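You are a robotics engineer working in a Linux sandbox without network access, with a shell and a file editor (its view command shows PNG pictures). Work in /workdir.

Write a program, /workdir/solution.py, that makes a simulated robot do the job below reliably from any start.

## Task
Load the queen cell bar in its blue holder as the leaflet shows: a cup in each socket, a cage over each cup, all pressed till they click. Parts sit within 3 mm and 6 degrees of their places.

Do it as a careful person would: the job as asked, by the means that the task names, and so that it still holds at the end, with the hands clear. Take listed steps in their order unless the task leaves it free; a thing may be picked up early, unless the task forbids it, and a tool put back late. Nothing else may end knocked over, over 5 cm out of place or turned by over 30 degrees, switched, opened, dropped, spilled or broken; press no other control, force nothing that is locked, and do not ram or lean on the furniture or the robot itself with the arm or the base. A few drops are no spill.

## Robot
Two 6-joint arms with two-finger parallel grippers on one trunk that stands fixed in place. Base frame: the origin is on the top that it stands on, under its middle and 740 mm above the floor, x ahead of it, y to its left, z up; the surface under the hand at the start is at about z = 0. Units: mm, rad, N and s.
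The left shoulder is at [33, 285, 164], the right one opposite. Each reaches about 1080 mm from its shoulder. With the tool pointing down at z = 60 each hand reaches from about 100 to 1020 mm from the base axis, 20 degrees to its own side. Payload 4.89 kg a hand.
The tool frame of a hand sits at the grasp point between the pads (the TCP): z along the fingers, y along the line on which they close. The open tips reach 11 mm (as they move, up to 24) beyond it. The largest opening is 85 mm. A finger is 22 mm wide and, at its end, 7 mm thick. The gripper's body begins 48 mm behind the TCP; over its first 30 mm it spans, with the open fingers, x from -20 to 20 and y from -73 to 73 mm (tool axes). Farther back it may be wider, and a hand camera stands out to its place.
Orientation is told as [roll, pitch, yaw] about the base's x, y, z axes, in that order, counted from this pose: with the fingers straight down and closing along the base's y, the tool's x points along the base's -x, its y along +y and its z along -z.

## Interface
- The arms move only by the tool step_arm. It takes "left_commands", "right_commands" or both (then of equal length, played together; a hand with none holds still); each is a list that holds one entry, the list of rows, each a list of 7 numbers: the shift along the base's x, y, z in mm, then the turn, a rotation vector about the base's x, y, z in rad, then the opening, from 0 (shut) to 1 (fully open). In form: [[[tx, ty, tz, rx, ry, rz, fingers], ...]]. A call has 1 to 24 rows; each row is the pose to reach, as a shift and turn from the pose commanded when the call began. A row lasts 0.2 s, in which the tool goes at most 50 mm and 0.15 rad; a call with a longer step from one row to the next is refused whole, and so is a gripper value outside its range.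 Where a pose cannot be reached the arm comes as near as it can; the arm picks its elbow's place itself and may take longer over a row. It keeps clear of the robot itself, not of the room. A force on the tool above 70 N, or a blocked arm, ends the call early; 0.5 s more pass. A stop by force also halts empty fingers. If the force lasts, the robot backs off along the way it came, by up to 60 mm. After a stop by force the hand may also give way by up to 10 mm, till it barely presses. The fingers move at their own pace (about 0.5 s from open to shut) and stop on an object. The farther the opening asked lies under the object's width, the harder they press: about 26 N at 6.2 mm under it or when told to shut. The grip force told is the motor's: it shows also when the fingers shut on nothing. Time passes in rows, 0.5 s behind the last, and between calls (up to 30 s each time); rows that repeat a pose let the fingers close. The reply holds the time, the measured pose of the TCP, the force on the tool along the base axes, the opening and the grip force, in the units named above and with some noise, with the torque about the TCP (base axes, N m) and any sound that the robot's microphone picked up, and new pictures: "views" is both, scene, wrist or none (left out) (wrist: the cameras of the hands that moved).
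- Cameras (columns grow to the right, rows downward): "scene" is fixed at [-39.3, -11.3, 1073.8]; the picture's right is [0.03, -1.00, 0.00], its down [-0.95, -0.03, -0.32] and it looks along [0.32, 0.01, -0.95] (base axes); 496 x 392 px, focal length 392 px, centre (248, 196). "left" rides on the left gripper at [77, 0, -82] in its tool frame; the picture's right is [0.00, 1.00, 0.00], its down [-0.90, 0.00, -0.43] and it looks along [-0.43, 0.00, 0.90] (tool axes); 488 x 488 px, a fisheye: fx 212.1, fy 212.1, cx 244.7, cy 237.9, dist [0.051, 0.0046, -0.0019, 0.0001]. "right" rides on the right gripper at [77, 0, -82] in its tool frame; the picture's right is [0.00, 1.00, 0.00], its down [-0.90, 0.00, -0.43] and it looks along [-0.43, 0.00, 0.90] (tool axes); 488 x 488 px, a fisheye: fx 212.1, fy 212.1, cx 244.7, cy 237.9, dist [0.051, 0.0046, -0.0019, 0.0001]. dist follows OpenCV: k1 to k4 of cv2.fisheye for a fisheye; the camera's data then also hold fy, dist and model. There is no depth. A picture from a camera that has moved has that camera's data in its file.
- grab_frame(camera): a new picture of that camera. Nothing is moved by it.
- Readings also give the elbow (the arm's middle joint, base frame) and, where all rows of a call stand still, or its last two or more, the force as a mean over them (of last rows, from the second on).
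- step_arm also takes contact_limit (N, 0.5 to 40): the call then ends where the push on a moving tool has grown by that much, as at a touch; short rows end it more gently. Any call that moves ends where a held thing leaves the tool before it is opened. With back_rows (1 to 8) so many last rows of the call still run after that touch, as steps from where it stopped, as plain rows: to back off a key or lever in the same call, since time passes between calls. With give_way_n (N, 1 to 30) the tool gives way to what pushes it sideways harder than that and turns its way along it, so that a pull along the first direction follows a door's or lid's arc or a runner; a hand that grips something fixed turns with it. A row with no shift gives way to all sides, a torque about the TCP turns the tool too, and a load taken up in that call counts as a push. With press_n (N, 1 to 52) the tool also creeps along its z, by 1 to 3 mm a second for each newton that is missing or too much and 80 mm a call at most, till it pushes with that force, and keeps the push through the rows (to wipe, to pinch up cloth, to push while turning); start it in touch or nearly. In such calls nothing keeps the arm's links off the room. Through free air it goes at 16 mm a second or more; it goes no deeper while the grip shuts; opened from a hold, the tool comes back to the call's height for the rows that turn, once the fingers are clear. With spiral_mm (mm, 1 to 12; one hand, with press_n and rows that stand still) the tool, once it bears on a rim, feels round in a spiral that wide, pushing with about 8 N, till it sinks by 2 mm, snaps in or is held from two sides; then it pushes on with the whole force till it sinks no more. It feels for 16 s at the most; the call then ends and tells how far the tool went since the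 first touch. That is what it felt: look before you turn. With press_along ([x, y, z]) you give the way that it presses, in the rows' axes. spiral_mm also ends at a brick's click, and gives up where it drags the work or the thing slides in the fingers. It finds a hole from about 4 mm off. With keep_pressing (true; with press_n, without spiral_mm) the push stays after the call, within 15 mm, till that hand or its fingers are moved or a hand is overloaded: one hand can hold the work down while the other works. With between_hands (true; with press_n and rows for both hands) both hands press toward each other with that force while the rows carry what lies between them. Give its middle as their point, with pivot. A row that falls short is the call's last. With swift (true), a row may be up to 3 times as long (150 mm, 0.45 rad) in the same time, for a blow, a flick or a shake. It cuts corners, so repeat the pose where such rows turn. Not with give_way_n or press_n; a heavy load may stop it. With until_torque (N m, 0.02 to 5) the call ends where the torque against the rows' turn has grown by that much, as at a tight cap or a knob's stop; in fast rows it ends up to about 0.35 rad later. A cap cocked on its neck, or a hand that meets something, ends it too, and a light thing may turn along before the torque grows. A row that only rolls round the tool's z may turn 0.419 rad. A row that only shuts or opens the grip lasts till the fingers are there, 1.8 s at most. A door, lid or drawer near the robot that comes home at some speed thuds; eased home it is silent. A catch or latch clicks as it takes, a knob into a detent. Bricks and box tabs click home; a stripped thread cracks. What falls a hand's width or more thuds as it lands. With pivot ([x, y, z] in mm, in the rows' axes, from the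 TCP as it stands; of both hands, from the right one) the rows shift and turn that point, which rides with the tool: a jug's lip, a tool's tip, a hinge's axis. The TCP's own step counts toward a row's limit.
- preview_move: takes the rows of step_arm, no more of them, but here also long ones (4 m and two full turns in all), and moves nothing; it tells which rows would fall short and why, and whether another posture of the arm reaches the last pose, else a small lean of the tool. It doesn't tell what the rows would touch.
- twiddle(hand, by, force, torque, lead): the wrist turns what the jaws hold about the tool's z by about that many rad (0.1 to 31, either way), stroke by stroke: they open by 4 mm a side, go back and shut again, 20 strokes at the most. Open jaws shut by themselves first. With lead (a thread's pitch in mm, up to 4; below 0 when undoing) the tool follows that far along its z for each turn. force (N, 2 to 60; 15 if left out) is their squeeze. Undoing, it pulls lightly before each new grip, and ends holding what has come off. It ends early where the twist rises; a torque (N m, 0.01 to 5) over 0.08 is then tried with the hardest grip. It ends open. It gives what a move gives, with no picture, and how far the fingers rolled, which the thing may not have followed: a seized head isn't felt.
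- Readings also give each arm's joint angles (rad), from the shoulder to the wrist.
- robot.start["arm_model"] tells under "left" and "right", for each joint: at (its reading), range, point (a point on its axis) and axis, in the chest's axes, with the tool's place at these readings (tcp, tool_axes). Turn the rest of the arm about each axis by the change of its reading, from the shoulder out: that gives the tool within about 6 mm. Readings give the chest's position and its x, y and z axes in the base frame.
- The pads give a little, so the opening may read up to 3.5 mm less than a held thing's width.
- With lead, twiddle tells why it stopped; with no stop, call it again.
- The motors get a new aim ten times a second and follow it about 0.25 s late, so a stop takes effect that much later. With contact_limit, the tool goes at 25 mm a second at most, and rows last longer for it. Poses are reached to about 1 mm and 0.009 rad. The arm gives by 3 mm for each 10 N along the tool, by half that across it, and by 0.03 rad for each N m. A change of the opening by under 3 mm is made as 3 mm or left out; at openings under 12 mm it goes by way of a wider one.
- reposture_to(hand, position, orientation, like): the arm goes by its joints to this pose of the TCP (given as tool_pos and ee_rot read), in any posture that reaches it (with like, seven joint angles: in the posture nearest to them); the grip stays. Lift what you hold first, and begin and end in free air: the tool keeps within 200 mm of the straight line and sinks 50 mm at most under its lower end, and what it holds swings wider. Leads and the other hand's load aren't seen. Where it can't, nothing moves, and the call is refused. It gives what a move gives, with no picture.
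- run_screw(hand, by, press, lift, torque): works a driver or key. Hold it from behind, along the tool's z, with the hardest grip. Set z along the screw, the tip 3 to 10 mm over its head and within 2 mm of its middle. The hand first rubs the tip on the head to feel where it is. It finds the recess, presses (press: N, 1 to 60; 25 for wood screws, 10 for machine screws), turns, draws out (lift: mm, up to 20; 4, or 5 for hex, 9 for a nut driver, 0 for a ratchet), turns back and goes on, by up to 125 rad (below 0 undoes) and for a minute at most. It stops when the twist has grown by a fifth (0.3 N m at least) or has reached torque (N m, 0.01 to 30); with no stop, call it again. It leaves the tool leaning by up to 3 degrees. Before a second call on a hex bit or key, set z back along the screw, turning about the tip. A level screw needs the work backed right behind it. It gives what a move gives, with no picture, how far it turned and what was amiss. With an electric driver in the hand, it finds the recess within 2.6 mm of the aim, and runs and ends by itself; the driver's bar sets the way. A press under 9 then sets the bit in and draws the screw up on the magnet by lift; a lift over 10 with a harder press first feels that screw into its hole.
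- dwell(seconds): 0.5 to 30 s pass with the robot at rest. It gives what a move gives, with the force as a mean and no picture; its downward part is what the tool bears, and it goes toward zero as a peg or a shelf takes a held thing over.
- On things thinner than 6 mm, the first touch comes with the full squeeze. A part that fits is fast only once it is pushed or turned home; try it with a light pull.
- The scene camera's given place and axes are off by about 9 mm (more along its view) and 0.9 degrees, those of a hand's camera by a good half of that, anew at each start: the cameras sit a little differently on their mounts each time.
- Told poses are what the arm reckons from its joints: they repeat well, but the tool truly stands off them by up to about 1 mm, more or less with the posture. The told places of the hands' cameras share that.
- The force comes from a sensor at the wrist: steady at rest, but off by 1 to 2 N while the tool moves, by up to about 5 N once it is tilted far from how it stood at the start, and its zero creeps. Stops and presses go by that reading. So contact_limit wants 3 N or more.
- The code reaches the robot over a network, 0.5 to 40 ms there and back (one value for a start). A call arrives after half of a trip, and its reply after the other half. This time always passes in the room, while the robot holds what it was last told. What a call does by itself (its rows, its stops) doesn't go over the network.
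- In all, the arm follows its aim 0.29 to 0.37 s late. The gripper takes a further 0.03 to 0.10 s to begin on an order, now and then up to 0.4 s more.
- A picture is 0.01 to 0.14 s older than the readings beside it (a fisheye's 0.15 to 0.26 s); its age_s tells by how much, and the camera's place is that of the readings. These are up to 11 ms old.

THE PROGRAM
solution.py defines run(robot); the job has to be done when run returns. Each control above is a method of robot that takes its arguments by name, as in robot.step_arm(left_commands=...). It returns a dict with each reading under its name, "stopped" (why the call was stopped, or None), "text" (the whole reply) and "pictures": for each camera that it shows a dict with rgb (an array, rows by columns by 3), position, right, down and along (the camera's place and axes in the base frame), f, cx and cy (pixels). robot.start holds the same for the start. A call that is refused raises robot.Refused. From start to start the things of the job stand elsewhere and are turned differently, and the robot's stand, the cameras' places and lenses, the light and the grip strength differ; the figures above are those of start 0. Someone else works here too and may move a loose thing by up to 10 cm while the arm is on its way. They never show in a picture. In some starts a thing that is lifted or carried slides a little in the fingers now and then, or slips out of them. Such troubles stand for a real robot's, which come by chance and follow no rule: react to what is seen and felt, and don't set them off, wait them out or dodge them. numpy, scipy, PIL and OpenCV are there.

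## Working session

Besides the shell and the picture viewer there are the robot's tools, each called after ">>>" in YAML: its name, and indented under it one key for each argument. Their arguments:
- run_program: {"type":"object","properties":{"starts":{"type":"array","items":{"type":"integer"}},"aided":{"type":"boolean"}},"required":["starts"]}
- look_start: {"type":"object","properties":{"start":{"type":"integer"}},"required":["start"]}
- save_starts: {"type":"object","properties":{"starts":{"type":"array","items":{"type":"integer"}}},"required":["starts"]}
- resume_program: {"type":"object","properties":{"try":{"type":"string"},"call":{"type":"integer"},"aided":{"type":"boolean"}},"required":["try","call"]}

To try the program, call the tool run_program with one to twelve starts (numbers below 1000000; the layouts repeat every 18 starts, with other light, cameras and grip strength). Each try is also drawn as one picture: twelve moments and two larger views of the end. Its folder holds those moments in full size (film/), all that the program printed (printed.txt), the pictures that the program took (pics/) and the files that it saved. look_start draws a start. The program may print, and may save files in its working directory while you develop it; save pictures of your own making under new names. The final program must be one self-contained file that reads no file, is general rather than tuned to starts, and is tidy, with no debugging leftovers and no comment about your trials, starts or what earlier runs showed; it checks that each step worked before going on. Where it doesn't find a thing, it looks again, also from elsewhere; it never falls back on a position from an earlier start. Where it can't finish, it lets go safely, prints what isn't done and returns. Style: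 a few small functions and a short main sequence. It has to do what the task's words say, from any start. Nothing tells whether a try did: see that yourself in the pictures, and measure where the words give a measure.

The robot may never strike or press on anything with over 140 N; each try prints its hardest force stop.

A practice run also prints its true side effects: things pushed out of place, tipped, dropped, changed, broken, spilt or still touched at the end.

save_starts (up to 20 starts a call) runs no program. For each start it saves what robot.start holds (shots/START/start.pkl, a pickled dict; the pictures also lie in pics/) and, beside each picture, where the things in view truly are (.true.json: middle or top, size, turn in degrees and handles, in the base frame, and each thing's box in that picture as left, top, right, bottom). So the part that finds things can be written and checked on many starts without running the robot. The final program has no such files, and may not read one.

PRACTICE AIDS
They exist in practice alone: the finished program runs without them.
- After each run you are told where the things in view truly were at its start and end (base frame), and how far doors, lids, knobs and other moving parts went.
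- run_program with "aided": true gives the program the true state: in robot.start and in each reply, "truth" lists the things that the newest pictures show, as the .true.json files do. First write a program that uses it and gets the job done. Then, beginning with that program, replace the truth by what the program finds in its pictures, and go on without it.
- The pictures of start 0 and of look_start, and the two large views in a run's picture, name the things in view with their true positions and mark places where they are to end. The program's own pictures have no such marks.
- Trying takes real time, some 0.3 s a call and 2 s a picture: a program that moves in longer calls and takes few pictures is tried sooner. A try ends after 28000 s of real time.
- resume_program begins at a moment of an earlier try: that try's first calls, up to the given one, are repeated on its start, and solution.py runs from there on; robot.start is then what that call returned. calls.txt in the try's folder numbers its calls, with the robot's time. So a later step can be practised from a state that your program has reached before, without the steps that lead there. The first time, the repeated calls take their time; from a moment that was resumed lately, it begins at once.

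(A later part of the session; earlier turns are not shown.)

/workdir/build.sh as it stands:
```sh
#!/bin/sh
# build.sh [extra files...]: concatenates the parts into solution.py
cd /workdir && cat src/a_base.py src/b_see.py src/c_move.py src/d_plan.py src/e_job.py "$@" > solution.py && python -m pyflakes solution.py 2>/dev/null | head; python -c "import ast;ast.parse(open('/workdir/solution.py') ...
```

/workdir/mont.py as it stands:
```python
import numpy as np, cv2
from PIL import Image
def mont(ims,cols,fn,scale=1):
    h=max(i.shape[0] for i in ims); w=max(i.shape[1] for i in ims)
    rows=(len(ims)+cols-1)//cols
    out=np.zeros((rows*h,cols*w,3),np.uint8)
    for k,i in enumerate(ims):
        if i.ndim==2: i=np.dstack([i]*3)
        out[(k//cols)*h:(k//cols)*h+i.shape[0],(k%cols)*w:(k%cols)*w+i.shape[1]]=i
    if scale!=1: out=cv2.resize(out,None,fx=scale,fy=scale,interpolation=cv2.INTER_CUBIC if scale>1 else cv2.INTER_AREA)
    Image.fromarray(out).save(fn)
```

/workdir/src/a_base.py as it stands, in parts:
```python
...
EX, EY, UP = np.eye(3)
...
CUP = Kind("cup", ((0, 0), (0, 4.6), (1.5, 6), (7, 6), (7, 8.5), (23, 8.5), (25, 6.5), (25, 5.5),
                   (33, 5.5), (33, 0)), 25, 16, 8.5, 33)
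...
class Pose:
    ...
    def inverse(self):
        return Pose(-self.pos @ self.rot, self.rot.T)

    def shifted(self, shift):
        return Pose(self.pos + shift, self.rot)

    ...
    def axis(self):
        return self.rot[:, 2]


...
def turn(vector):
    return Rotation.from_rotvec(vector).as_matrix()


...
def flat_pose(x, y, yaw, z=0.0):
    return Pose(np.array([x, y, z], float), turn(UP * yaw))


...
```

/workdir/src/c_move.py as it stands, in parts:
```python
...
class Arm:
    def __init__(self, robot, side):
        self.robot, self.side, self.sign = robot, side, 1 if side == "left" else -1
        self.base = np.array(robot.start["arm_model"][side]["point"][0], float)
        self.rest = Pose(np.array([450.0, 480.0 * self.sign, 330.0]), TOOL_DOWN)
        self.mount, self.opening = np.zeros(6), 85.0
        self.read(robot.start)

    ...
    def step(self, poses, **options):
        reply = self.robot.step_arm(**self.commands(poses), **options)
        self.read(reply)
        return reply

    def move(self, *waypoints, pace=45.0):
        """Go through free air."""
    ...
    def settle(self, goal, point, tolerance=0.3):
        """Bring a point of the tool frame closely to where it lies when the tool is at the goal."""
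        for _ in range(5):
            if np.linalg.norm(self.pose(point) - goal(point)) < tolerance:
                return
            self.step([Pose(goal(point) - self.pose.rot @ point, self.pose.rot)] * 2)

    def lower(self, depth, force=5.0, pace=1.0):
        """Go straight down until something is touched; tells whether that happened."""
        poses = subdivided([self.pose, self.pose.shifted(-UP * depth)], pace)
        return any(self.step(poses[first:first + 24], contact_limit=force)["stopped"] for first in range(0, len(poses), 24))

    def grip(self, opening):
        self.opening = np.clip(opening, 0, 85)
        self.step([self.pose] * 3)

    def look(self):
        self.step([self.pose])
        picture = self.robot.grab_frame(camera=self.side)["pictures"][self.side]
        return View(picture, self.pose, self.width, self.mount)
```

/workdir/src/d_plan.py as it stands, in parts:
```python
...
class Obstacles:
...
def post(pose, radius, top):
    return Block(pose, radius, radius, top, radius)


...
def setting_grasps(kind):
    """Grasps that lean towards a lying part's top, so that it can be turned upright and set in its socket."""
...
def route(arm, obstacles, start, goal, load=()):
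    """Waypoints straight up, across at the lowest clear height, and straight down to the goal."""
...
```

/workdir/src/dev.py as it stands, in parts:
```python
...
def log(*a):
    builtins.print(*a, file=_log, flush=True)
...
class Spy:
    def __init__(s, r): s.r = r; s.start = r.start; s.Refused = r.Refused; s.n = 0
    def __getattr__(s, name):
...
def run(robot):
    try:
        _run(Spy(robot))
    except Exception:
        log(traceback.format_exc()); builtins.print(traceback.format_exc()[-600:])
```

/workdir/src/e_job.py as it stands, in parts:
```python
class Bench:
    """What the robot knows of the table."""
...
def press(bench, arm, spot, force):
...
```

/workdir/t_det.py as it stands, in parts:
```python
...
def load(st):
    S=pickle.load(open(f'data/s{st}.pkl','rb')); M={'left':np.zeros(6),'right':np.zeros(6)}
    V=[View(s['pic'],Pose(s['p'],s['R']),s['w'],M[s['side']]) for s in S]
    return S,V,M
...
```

```bash
cd /workdir && grep -v "shot\|   part" runs/007_start8/log.txt | cut -c1-260 | head -70; tail -5 runs/007_start8/calls.txt | cut -c1-200
```

```text
calibrated left [289.65  40.09  -0.08] [ 6.2  -2.49 -7.2  -0.    0.   -0.  ] 0.9939668174962293
calibrated right [290.33  40.27  -0.1 ] [ 6.44  2.71 -8.69 -0.01  0.01 -0.01] 1.0
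move right 12.0 [200.  84.  12.] tool [ 0.  0. -1.] [-0.1  -0.99  0.  ] to [290.33  40.26  21.9 ] [-0.  0. -1.] 54
bar [200.  84.   0.] [199.22  84.67  -0.22] [0.1  0.99 0.  ] 0.959758551307847
move right 11.3 [199.22  84.67  11.78] tool [ 0.  0. -1.] [-0.1  -0.99 -0.  ] to [290.33  40.26  21.9 ] [-0.  0. -1.] 54
  #66 t118 {'contact_limit': 6} [199.7, 84.7, 27.1] F [0.4, 0.1, -0.3] w 53.9 []
  at grasp [-0.64  0.44 -0.41] [-0.4 -0.3 -0.2]
  gripped 36.0 [-0.1 -0.5  0.2]
  #81 t138 {'contact_limit': 6} [289.9, 40.6, 46.7] F [-0.3, -0.2, -0.5] w 36.0 ["stopped in row 24 (right hand): the force on the tool changed by as much as was asked; the commanded pose now lies on the row's line, as far along as the tool got"]
bar down [-0.43  0.35 -0.33] [-0.3 -0.2 -0.5]
  #90 t153 {'contact_limit': 4} [290.0, -27.2, 58.2] F [0.3, 0.0, 0.1] w 0.0 ["stopped in row 12 (right hand): the force on the tool changed by as much as was asked; the commanded pose now lies on the row's line, as far along as the tool got"]
  press touch 0.08423361883001235 [0.3 0.  0.1]
  #91 t155 {'press_n': 10} [290.0, -27.2, 58.2] F [-2.0, -2.5, 10.9] w 0.0 []
  pressed 10 0.08423361883001235 [-2.  -2.5 10.9]
  #92 t158 {'press_n': 20} [290.0, -27.2, 58.2] F [-3.8, -4.0, 18.7] w 0.0 []
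  pressed 20 0.08423361883001235 [-3.8 -4.  18.7]
  #93 t160 {'press_n': 35} [290.0, -27.2, 58.1] F [-6.5, -7.0, 32.0] w 0.0 []
  pressed 35 -0.015766381169989074 [-6.5 -7.  32. ]
  #95 t162 {'contact_limit': 4} [290.2, -27.1, 58.3] F [0.2, 0.0, 0.5] w 0.0 ["stopped in row 3 (right hand): the force on the tool changed by as much as was asked; the commanded pose now lies on the row's line, as far along as the tool got"]
  press touch 0.18423361883000666 [0.2 0.  0.5]
  #103 t173 {'contact_limit': 4} [290.9, 108.2, 58.5] F [-0.1, 0.1, 0.4] w 0.0 ["stopped in row 11 (right hand): the force on the tool changed by as much as was asked; the commanded pose now lies on the row's line, as far along as the tool got"]
  press touch 0.3409290295554257 [-0.1  0.1  0.4]
  #104 t175 {'press_n': 10} [290.8, 108.3, 58.4] F [-1.8, -2.5, 10.0] w 0.0 []
  pressed 10 0.24092902955542428 [-1.8 -2.5 10. ]
  #105 t177 {'press_n': 20} [290.8, 108.3, 58.4] F [-3.3, -5.1, 19.8] w 0.0 []
  pressed 20 0.24092902955542428 [-3.3 -5.1 19.8]
  #106 t179 {'press_n': 35} [290.8, 108.3, 58.3] F [-6.0, -8.9, 34.4] w 0.0 []
  pressed 35 0.14092902955542286 [-6.  -8.9 34.4]
  #108 t181 {'contact_limit': 4} [290.8, 108.3, 58.4] F [-0.2, -0.1, 0.8] w 0.0 ["stopped in row 3 (right hand): the force on the tool changed by as much as was asked; the commanded pose now lies on the row's line, as far along as the tool got"]
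  press touch 0.24092902955542428 [-0.2 -0.1  0.8]
seated bar right [-0.65 -0.09 21.84] [0. 1. 0.] 0.9722222222222222
seated bar left [-0.34 -0.07 22.12] [-0.  1.  0.] 0.9893162393162394
move left 5.4 [355.59 157.2    9.56] tool [-0.61 -0.56 -0.57] [-0.42 -0.38  0.82] to [289.72 -50.01  37.93] [ 0.57 -0.   -0.82] 25.0
move left 5.1 [355.63 157.88   9.1 ] tool [-0.6  -0.58 -0.56] [-0.4  -0.39  0.83] to [289.72 -50.01  37.93] [ 0.57 -0.   -0.82] 25.0
  #141 t218 {'contact_limit': 6} [366.4, 169.6, 26.6] F [-0.8, -0.6, -0.3] w 24.8 []
  at grasp [ 0.17 -0.26 -0.13] [-1.3  0.3  0. ]
  gripped 16.8 [-1.2  0.7 -0.1]
  #148 t229 {} [309.1, -47.3, 130.8] F [0.6, 0.5, 0.0] w 8.4 ['heard: thud', 'stopped in row 20 (left hand): the held thing left the tool; the commanded pose is now the measured one']
Traceback (most recent call last):
  File "solution.py", line 1058, in run
    _run(Spy(robot))
    ~~~~^^^^^^^^^^^^
  File "solution.py", line 1019, in run
    set_part(bench, kind, socket)
    ~~~~~~~~^^^^^^^^^^^^^^^^^^^^^
  File "solution.py", line 998, in set_part
    goal = carry(bench, move, above)
  File "solution.py", line 932, in carry
    arm.move(*route(arm, bench.obstacles(move.thing), arm.pose, goal, load_shape(move.thing, move.grasp)))
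    ~~~~~~~~^^^^^^^^^^^^^^^^^^^^^^^^^^^^^^^^^^^^^^^^^^^^^^^^^^^^^^^^^^^^^^^^^^^^^^^^^^^^^^^^^^^^^^^^^^^^^^
  File "solution.py", line 613, in move
    raise Setback(f"the {self.side} arm did not get there: {stopped or 'out of reach'}")
<run_path>.Setback: the left arm did not get there: stopped in row 20 (left hand): the held thing left the tool; the commanded pose is now the measured one

144 220.8 s step_arm
145 221.8 s step_arm
146 222.8 s step_arm
147 224.2 s step_arm
148 228.8 s step_arm
```

```bash
cd /workdir && sed -i 's/self.base = np.array(robot.start\["arm_model"\]\[side\]\["point"\]\[0\], float)/self.base = np.array([60.0, 420.0 * self.sign, 0.0])/' src/c_move.py && cat > src/x1.py <<'E'

def run(robot):
    arm = Arm(robot, "left"); arm.opening = 9; arm.mount[:] = [6.2, -2.49, -7.2, 0, 0, 0]
    arm.look()
    g = [g for g in setting_grasps(CUP) if abs(g.tool.axis[2] + 0.82) < 0.02 and g.tool.rot[0, 0] > 0][0]
    goal = (Pose(np.array([289.72, -50.01, 37.93 + 15]), turn(UP * np.pi)) * g.tool)
    way = route(arm, Obstacles([post(flat_pose(0, 0, 0), 2000, 0)]), arm.pose, goal)
    for p in way:
        arm.move(p); arm.look(); log(arm.width)
E
./build.sh src/x1.py src/dev.py
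```

```text
1069 solution.py
```

>>> resume_program:
  try: "007_start8"
  call: 147

```text
start 8: the program ran to its end; ended at 225 s after 2 calls; force stops 0; side effects: cb cup is still touched; picture: runs/008_start8/film.png
truly, at the start (base frame, mm): cell bar middle [199.0, 84.0, 12.0], turned -96.0 degrees; queen cell cup middle [356.0, 158.0, 9.0], turned -46.0 degrees; roller cage middle [204.0, -192.0, 14.0], turned -160.0 degrees; queen cell cup middle [117.0, 81.0, 9.0], turned 143.0 degrees; roller cage middle [111.0, -26.0, 14.0], turned 153.0 degrees; queen cell cup middle [416.0, 326.0, 9.0], turned -151.0 degrees; roller cage middle [381.0, -348.0, 14.0], turned -140.0 degrees; queen cell cup middle [127.0, 174.0, 9.0], turned -163.0 degrees; roller cage middle [385.0, -208.0, 14.0], turned 15.0 degrees; queen cell cup middle [402.0, 382.0, 9.0], turned -178.0 degrees; roller cage middle [265.0, -164.0, 14.0], turned 116.0 degrees; cell bar leaflet middle [573.0, -60.0, 133.0], turned -88.0 degrees; cage rack middle [303.0, -262.0, 11.0], turned -74.0 degrees; cup rack middle [290.0, 305.0, 10.0], turned -90.0 degrees
truly, at the end (base frame, mm): cell bar middle [289.0, 40.0, 34.0], turned -90.0 degrees; queen cell cup middle [356.0, 158.0, 9.0], turned -47.0 degrees; roller cage middle [204.0, -192.0, 14.0], turned -160.0 degrees; queen cell cup middle [117.0, 81.0, 9.0], turned 143.0 degrees; roller cage middle [111.0, -26.0, 14.0], turned 153.0 degrees; queen cell cup middle [416.0, 326.0, 9.0], turned -151.0 degrees; roller cage middle [381.0, -348.0, 14.0], turned -140.0 degrees; queen cell cup middle [127.0, 174.0, 9.0], turned -163.0 degrees; roller cage middle [385.0, -208.0, 14.0], turned 15.0 degrees; queen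 cell cup middle [402.0, 382.0, 9.0], turned -178.0 degrees; roller cage middle [265.0, -164.0, 14.0], turned 116.0 degrees; cup rack middle [290.0, 305.0, 10.0], turned -90.0 degrees; cell bar leaflet middle [573.0, -60.0, 133.0], turned -88.0 degrees; cage rack middle [303.0, -262.0, 11.0], turned -74.0 degrees
Traceback (most recent call last):
  File "solution.py", line 1067, in run
    _run(Spy(robot))
    ~~~~^^^^^^^^^^^^
  File "solution.py", line 1024, in run
    arm.look()
    ~~~~~~~~^^
  File "solution.py", line 1042, in _dev_look
    pickle.dump(_shots[-1], open("shot%03d.pkl" % (len(_shots) - 1), "wb"))
    ~~~~~~~~~~~^^^^^^^^^^^^^^^^^^^^^^^^^^^^^^^^^^^^^^^^^^^^^^^^^^^^^^^^^^^^
AttributeError: Can't get local object 'Spy.__getattr__.<locals>.call'
```

```bash
cd /workdir && sed -i 's/s.Refused = r.Refused; s.n = 0/s.Refused = r.Refused; s.n = 0; s.last_truth = None/; s/builtins.print(traceback.format_exc()\[-600:\])/builtins.print(traceback.format_exc()[-200:])/' src/dev.py && ./build.sh src/x1.py src/dev.py
```

```text
1069 solution.py
```

>>> resume_program:
  try: "007_start8"
  call: 147

```text
start 8: the program ran to its end; ended at 237 s after 17 calls; force stops 0; side effects: cb cup is still touched; picture: runs/009_start8/film.png
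truly, at the start (base frame, mm): cell bar middle [199.0, 84.0, 12.0], turned -96.0 degrees; queen cell cup middle [356.0, 158.0, 9.0], turned -46.0 degrees; roller cage middle [204.0, -192.0, 14.0], turned -160.0 degrees; queen cell cup middle [117.0, 81.0, 9.0], turned 143.0 degrees; roller cage middle [111.0, -26.0, 14.0], turned 153.0 degrees; queen cell cup middle [416.0, 326.0, 9.0], turned -151.0 degrees; roller cage middle [381.0, -348.0, 14.0], turned -140.0 degrees; queen cell cup middle [127.0, 174.0, 9.0], turned -163.0 degrees; roller cage middle [385.0, -208.0, 14.0], turned 15.0 degrees; queen cell cup middle [402.0, 382.0, 9.0], turned -178.0 degrees; roller cage middle [265.0, -164.0, 14.0], turned 116.0 degrees; cell bar leaflet middle [573.0, -60.0, 133.0], turned -88.0 degrees; cage rack middle [303.0, -262.0, 11.0], turned -74.0 degrees; cup rack middle [290.0, 305.0, 10.0], turned -90.0 degrees
truly, at the end (base frame, mm): cell bar middle [289.0, 40.0, 34.0], turned -90.0 degrees; queen cell cup middle [290.0, -50.0, 69.0], turned -9.0 degrees; roller cage middle [204.0, -192.0, 14.0], turned -160.0 degrees; queen cell cup middle [117.0, 81.0, 9.0], turned 143.0 degrees; roller cage middle [111.0, -26.0, 14.0], turned 153.0 degrees; queen cell cup middle [416.0, 326.0, 9.0], turned -151.0 degrees; roller cage middle [381.0, -348.0, 14.0], turned -140.0 degrees; queen cell cup middle [127.0, 174.0, 9.0], turned -163.0 degrees; roller cage middle [385.0, -208.0, 14.0], turned 15.0 degrees; queen cell cup middle [402.0, 382.0, 9.0], turned -178.0 degrees; roller cage middle [265.0, -164.0, 14.0], turned 116.0 degrees; cage rack middle [303.0, -262.0, 11.0], turned -74.0 degrees; cell bar leaflet middle [573.0, -60.0, 133.0], turned -88.0 degrees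; cup rack middle [290.0, 305.0, 10.0], turned -90.0 degrees
```

```bash
cd /workdir && cat runs/009_start8/log.txt | cut -c1-200; cat > show.py <<'E'
import sys,pickle,glob,numpy as np,cv2
from mont import mont
def shot(run,i): return pickle.load(open(glob.glob(f'runs/{run}*/shot%03d.pkl'%i)[0],'rb'))
if __name__=='__main__':
    run=sys.argv[1]; crop=sys.argv[2]; ids=[int(a) for a in sys.argv[3:]]
    ims=[shot(run,i)['pic']['rgb'] for i in ids]
    if crop=='c': mont([cv2.resize(i[190:350,165:325],None,fx=2.5,fy=2.5,interpolation=cv2.INTER_CUBIC) for i in ims],min(len(ims),3),'v/a.png')
    else: mont(ims,min(len(ims),3),'v/a.png')
E
python show.py 009 c 0 1 2 3 4 5
```

```text
  shot 0 left [367.2 168.4  24.4]
  shot 1 left [366.4 168.8 130. ]
16.8
  shot 2 left [373.3  22.2 130.3]
16.8
  shot 3 left [362.4 -43.3 129.8]
16.8
  shot 4 left [274.2 -49.7 130.5]
16.8
  shot 5 left [273.3 -49.6  84.3]
16.8
```

View /workdir/v/a.png

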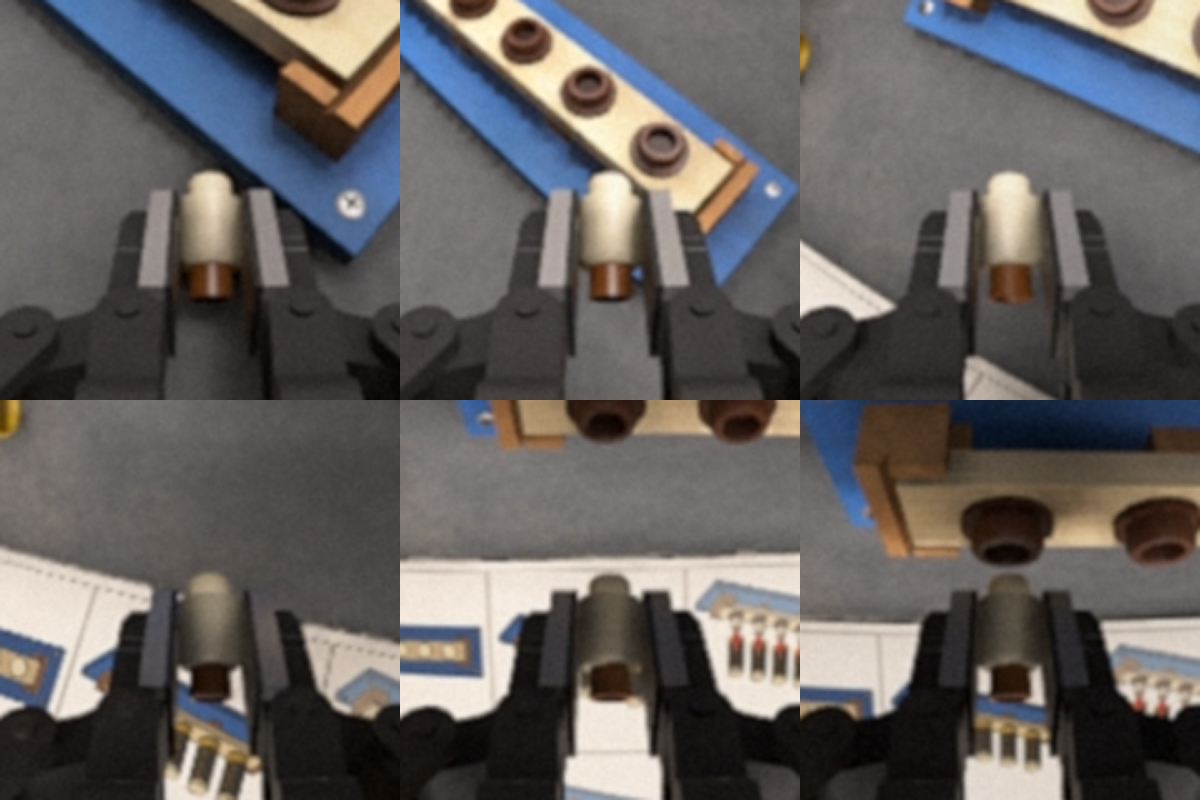

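```bash
cd /workdir && tail -2 runs/009_start8/calls.txt; cat > src/x1.py <<'E'

def run(robot):
    bench = Bench(robot)
    arm = bench.arms[1]; arm.opening = 9; arm.mount[:] = [6.2, -2.49, -7.2, 0, 0, 0]
    g = [g for g in setting_grasps(CUP) if abs(g.tool.axis[2] + 0.82) < 0.02 and g.tool.rot[0, 0] > 0][0]
    seat = Pose(np.array([289.4, -50.01, 38.0]), turn(UP * np.pi))
    tip = g.tool.inverse().pos
    goal = seat.shifted(UP * 10) * g.tool
    arm.move(goal); arm.settle(goal, tip); log("tip", arm.pose(tip) - seat.pos)
    arm.lower(11, 5); log("tip", arm.pose(tip) - seat.pos); arm.look()
    for f in (4, 8, 12, 18, 25):
        arm.step([arm.pose] * 6, press_n=f, press_along=[0, 0, -1]); log("tip", arm.pose(tip) - seat.pos)
    arm.look()
    arm.grip(25)
    arm.move(arm.pose.shifted(UP * 50)); arm.look()
    press(bench, arm, seat(UP * 33), (8, 15, 25, 35))
E
./build.sh src/x1.py src/dev.py
```

```text
163 237.4 s step_arm
164 237.4 s grab_frame
1076 solution.py
```

>>> resume_program:
  try: "009_start8"
  call: 164

```text
start 8: the program ran to its end; ended at 260 s after 18 calls; force stops 0; side effects: none; picture: runs/010_start8/film.png
truly, at the start (base frame, mm): cell bar middle [199.0, 84.0, 12.0], turned -96.0 degrees; queen cell cup middle [356.0, 158.0, 9.0], turned -46.0 degrees; roller cage middle [204.0, -192.0, 14.0], turned -160.0 degrees; queen cell cup middle [117.0, 81.0, 9.0], turned 143.0 degrees; roller cage middle [111.0, -26.0, 14.0], turned 153.0 degrees; queen cell cup middle [416.0, 326.0, 9.0], turned -151.0 degrees; roller cage middle [381.0, -348.0, 14.0], turned -140.0 degrees; queen cell cup middle [127.0, 174.0, 9.0], turned -163.0 degrees; roller cage middle [385.0, -208.0, 14.0], turned 15.0 degrees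; queen cell cup middle [402.0, 382.0, 9.0], turned -178.0 degrees; roller cage middle [265.0, -164.0, 14.0], turned 116.0 degrees; cell bar leaflet middle [573.0, -60.0, 133.0], turned -88.0 degrees; cage rack middle [303.0, -262.0, 11.0], turned -74.0 degrees; cup rack middle [290.0, 305.0, 10.0], turned -90.0 degrees
truly, at the end (base frame, mm): cell bar middle [289.0, 39.0, 34.0], turned -90.0 degrees; queen cell cup middle [290.0, -51.0, 55.0], turned -9.0 degrees; roller cage middle [204.0, -192.0, 14.0], turned -160.0 degrees; queen cell cup middle [117.0, 81.0, 9.0], turned 143.0 degrees; roller cage middle [111.0, -26.0, 14.0], turned 153.0 degrees; queen cell cup middle [416.0, 326.0, 9.0], turned -151.0 degrees; roller cage middle [381.0, -348.0, 14.0], turned -140.0 degrees; queen cell cup middle [127.0, 174.0, 9.0], turned -163.0 degrees; roller cage middle [385.0, -208.0, 14.0], turned 15.0 degrees; queen cell cup middle [402.0, 382.0, 9.0], turned -178.0 degrees; roller cage middle [265.0, -164.0, 14.0], turned 116.0 degrees; cage rack middle [303.0, -262.0, 11.0], turned -74.0 degrees; cell bar leaflet middle [573.0, -60.0, 133.0], turned -88.0 degrees; cup rack middle [290.0, 305.0, 10.0], turned -90.0 degrees
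^^^^^
  File "solution.py", line 613, in move
    raise Setback(f"the {self.side} arm did not get there: {stopped or 'out of reach'}")
<run_path>.Setback: the left arm did not get there: out of reach
```

```bash
cd /workdir && cat runs/010_start8/log.txt | cut -c1-330 | grep -v "^    \|File"; python show.py 010 c 0 1 2
```

```text
tip [ 0.09  0.27 10.22]
  #7 t246 {'contact_limit': 5} [273.4, -50.0, 70.9] F [-0.1, 0.1, 1.0] w 16.8 ["stopped in row 12 (left hand): the force on the tool changed by as much as was asked; the commanded pose now lies on the row's line, as far along as the tool got"]
tip [0.09 0.04 1.12]
  shot 0 left [273.5 -50.   71. ]
  #10 t249 {'press_n': 4, 'press_along': [0, 0, -1]} [273.4, -50.2, 70.8] F [0.0, 0.3, 3.4] w 16.8 []
tip [ 0.15 -0.2   1.05]
  #11 t251 {'press_n': 8, 'press_along': [0, 0, -1]} [273.3, -50.3, 70.6] F [-0.1, 1.9, 7.9] w 16.8 []
tip [ 0.15 -0.31  0.9 ]
  #12 t253 {'press_n': 12, 'press_along': [0, 0, -1]} [273.3, -50.2, 70.5] F [-0.7, -0.2, 11.3] w 16.8 []
tip [ 0.18 -0.28  0.82]
  #13 t255 {'press_n': 18, 'press_along': [0, 0, -1]} [273.6, -50.4, 68.2] F [-0.5, 3.4, 17.2] w 16.8 ['heard: snap']
tip [ 0.73 -0.38 -1.35]
  #14 t256 {'press_n': 25, 'press_along': [0, 0, -1]} [273.6, -50.7, 64.5] F [-0.7, 1.6, 22.2] w 16.8 []
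tip [ 0.86 -0.8  -4.98]
  shot 1 left [273.6 -50.7  64.5]
Traceback (most recent call last):
<run_path>.Setback: the left arm did not get there: out of reach
Traceback (most recent call last):
  File "/workdir/show.py", line 6, in <module>
    ims=[shot(run,i)['pic']['rgb'] for i in ids]
         ~~~~^^^^^^^
  File "/workdir/show.py", line 3, in shot
    def shot(run,i): return pickle.load(open(glob.glob(f'runs/{run}*/shot%03d.pkl'%i)[0],'rb'))
                                             ~~~~~~~~~~~~~~~~~~~~~~~~~~~~~~~~~~~~~~~~^^^
IndexError: list index out of range
```

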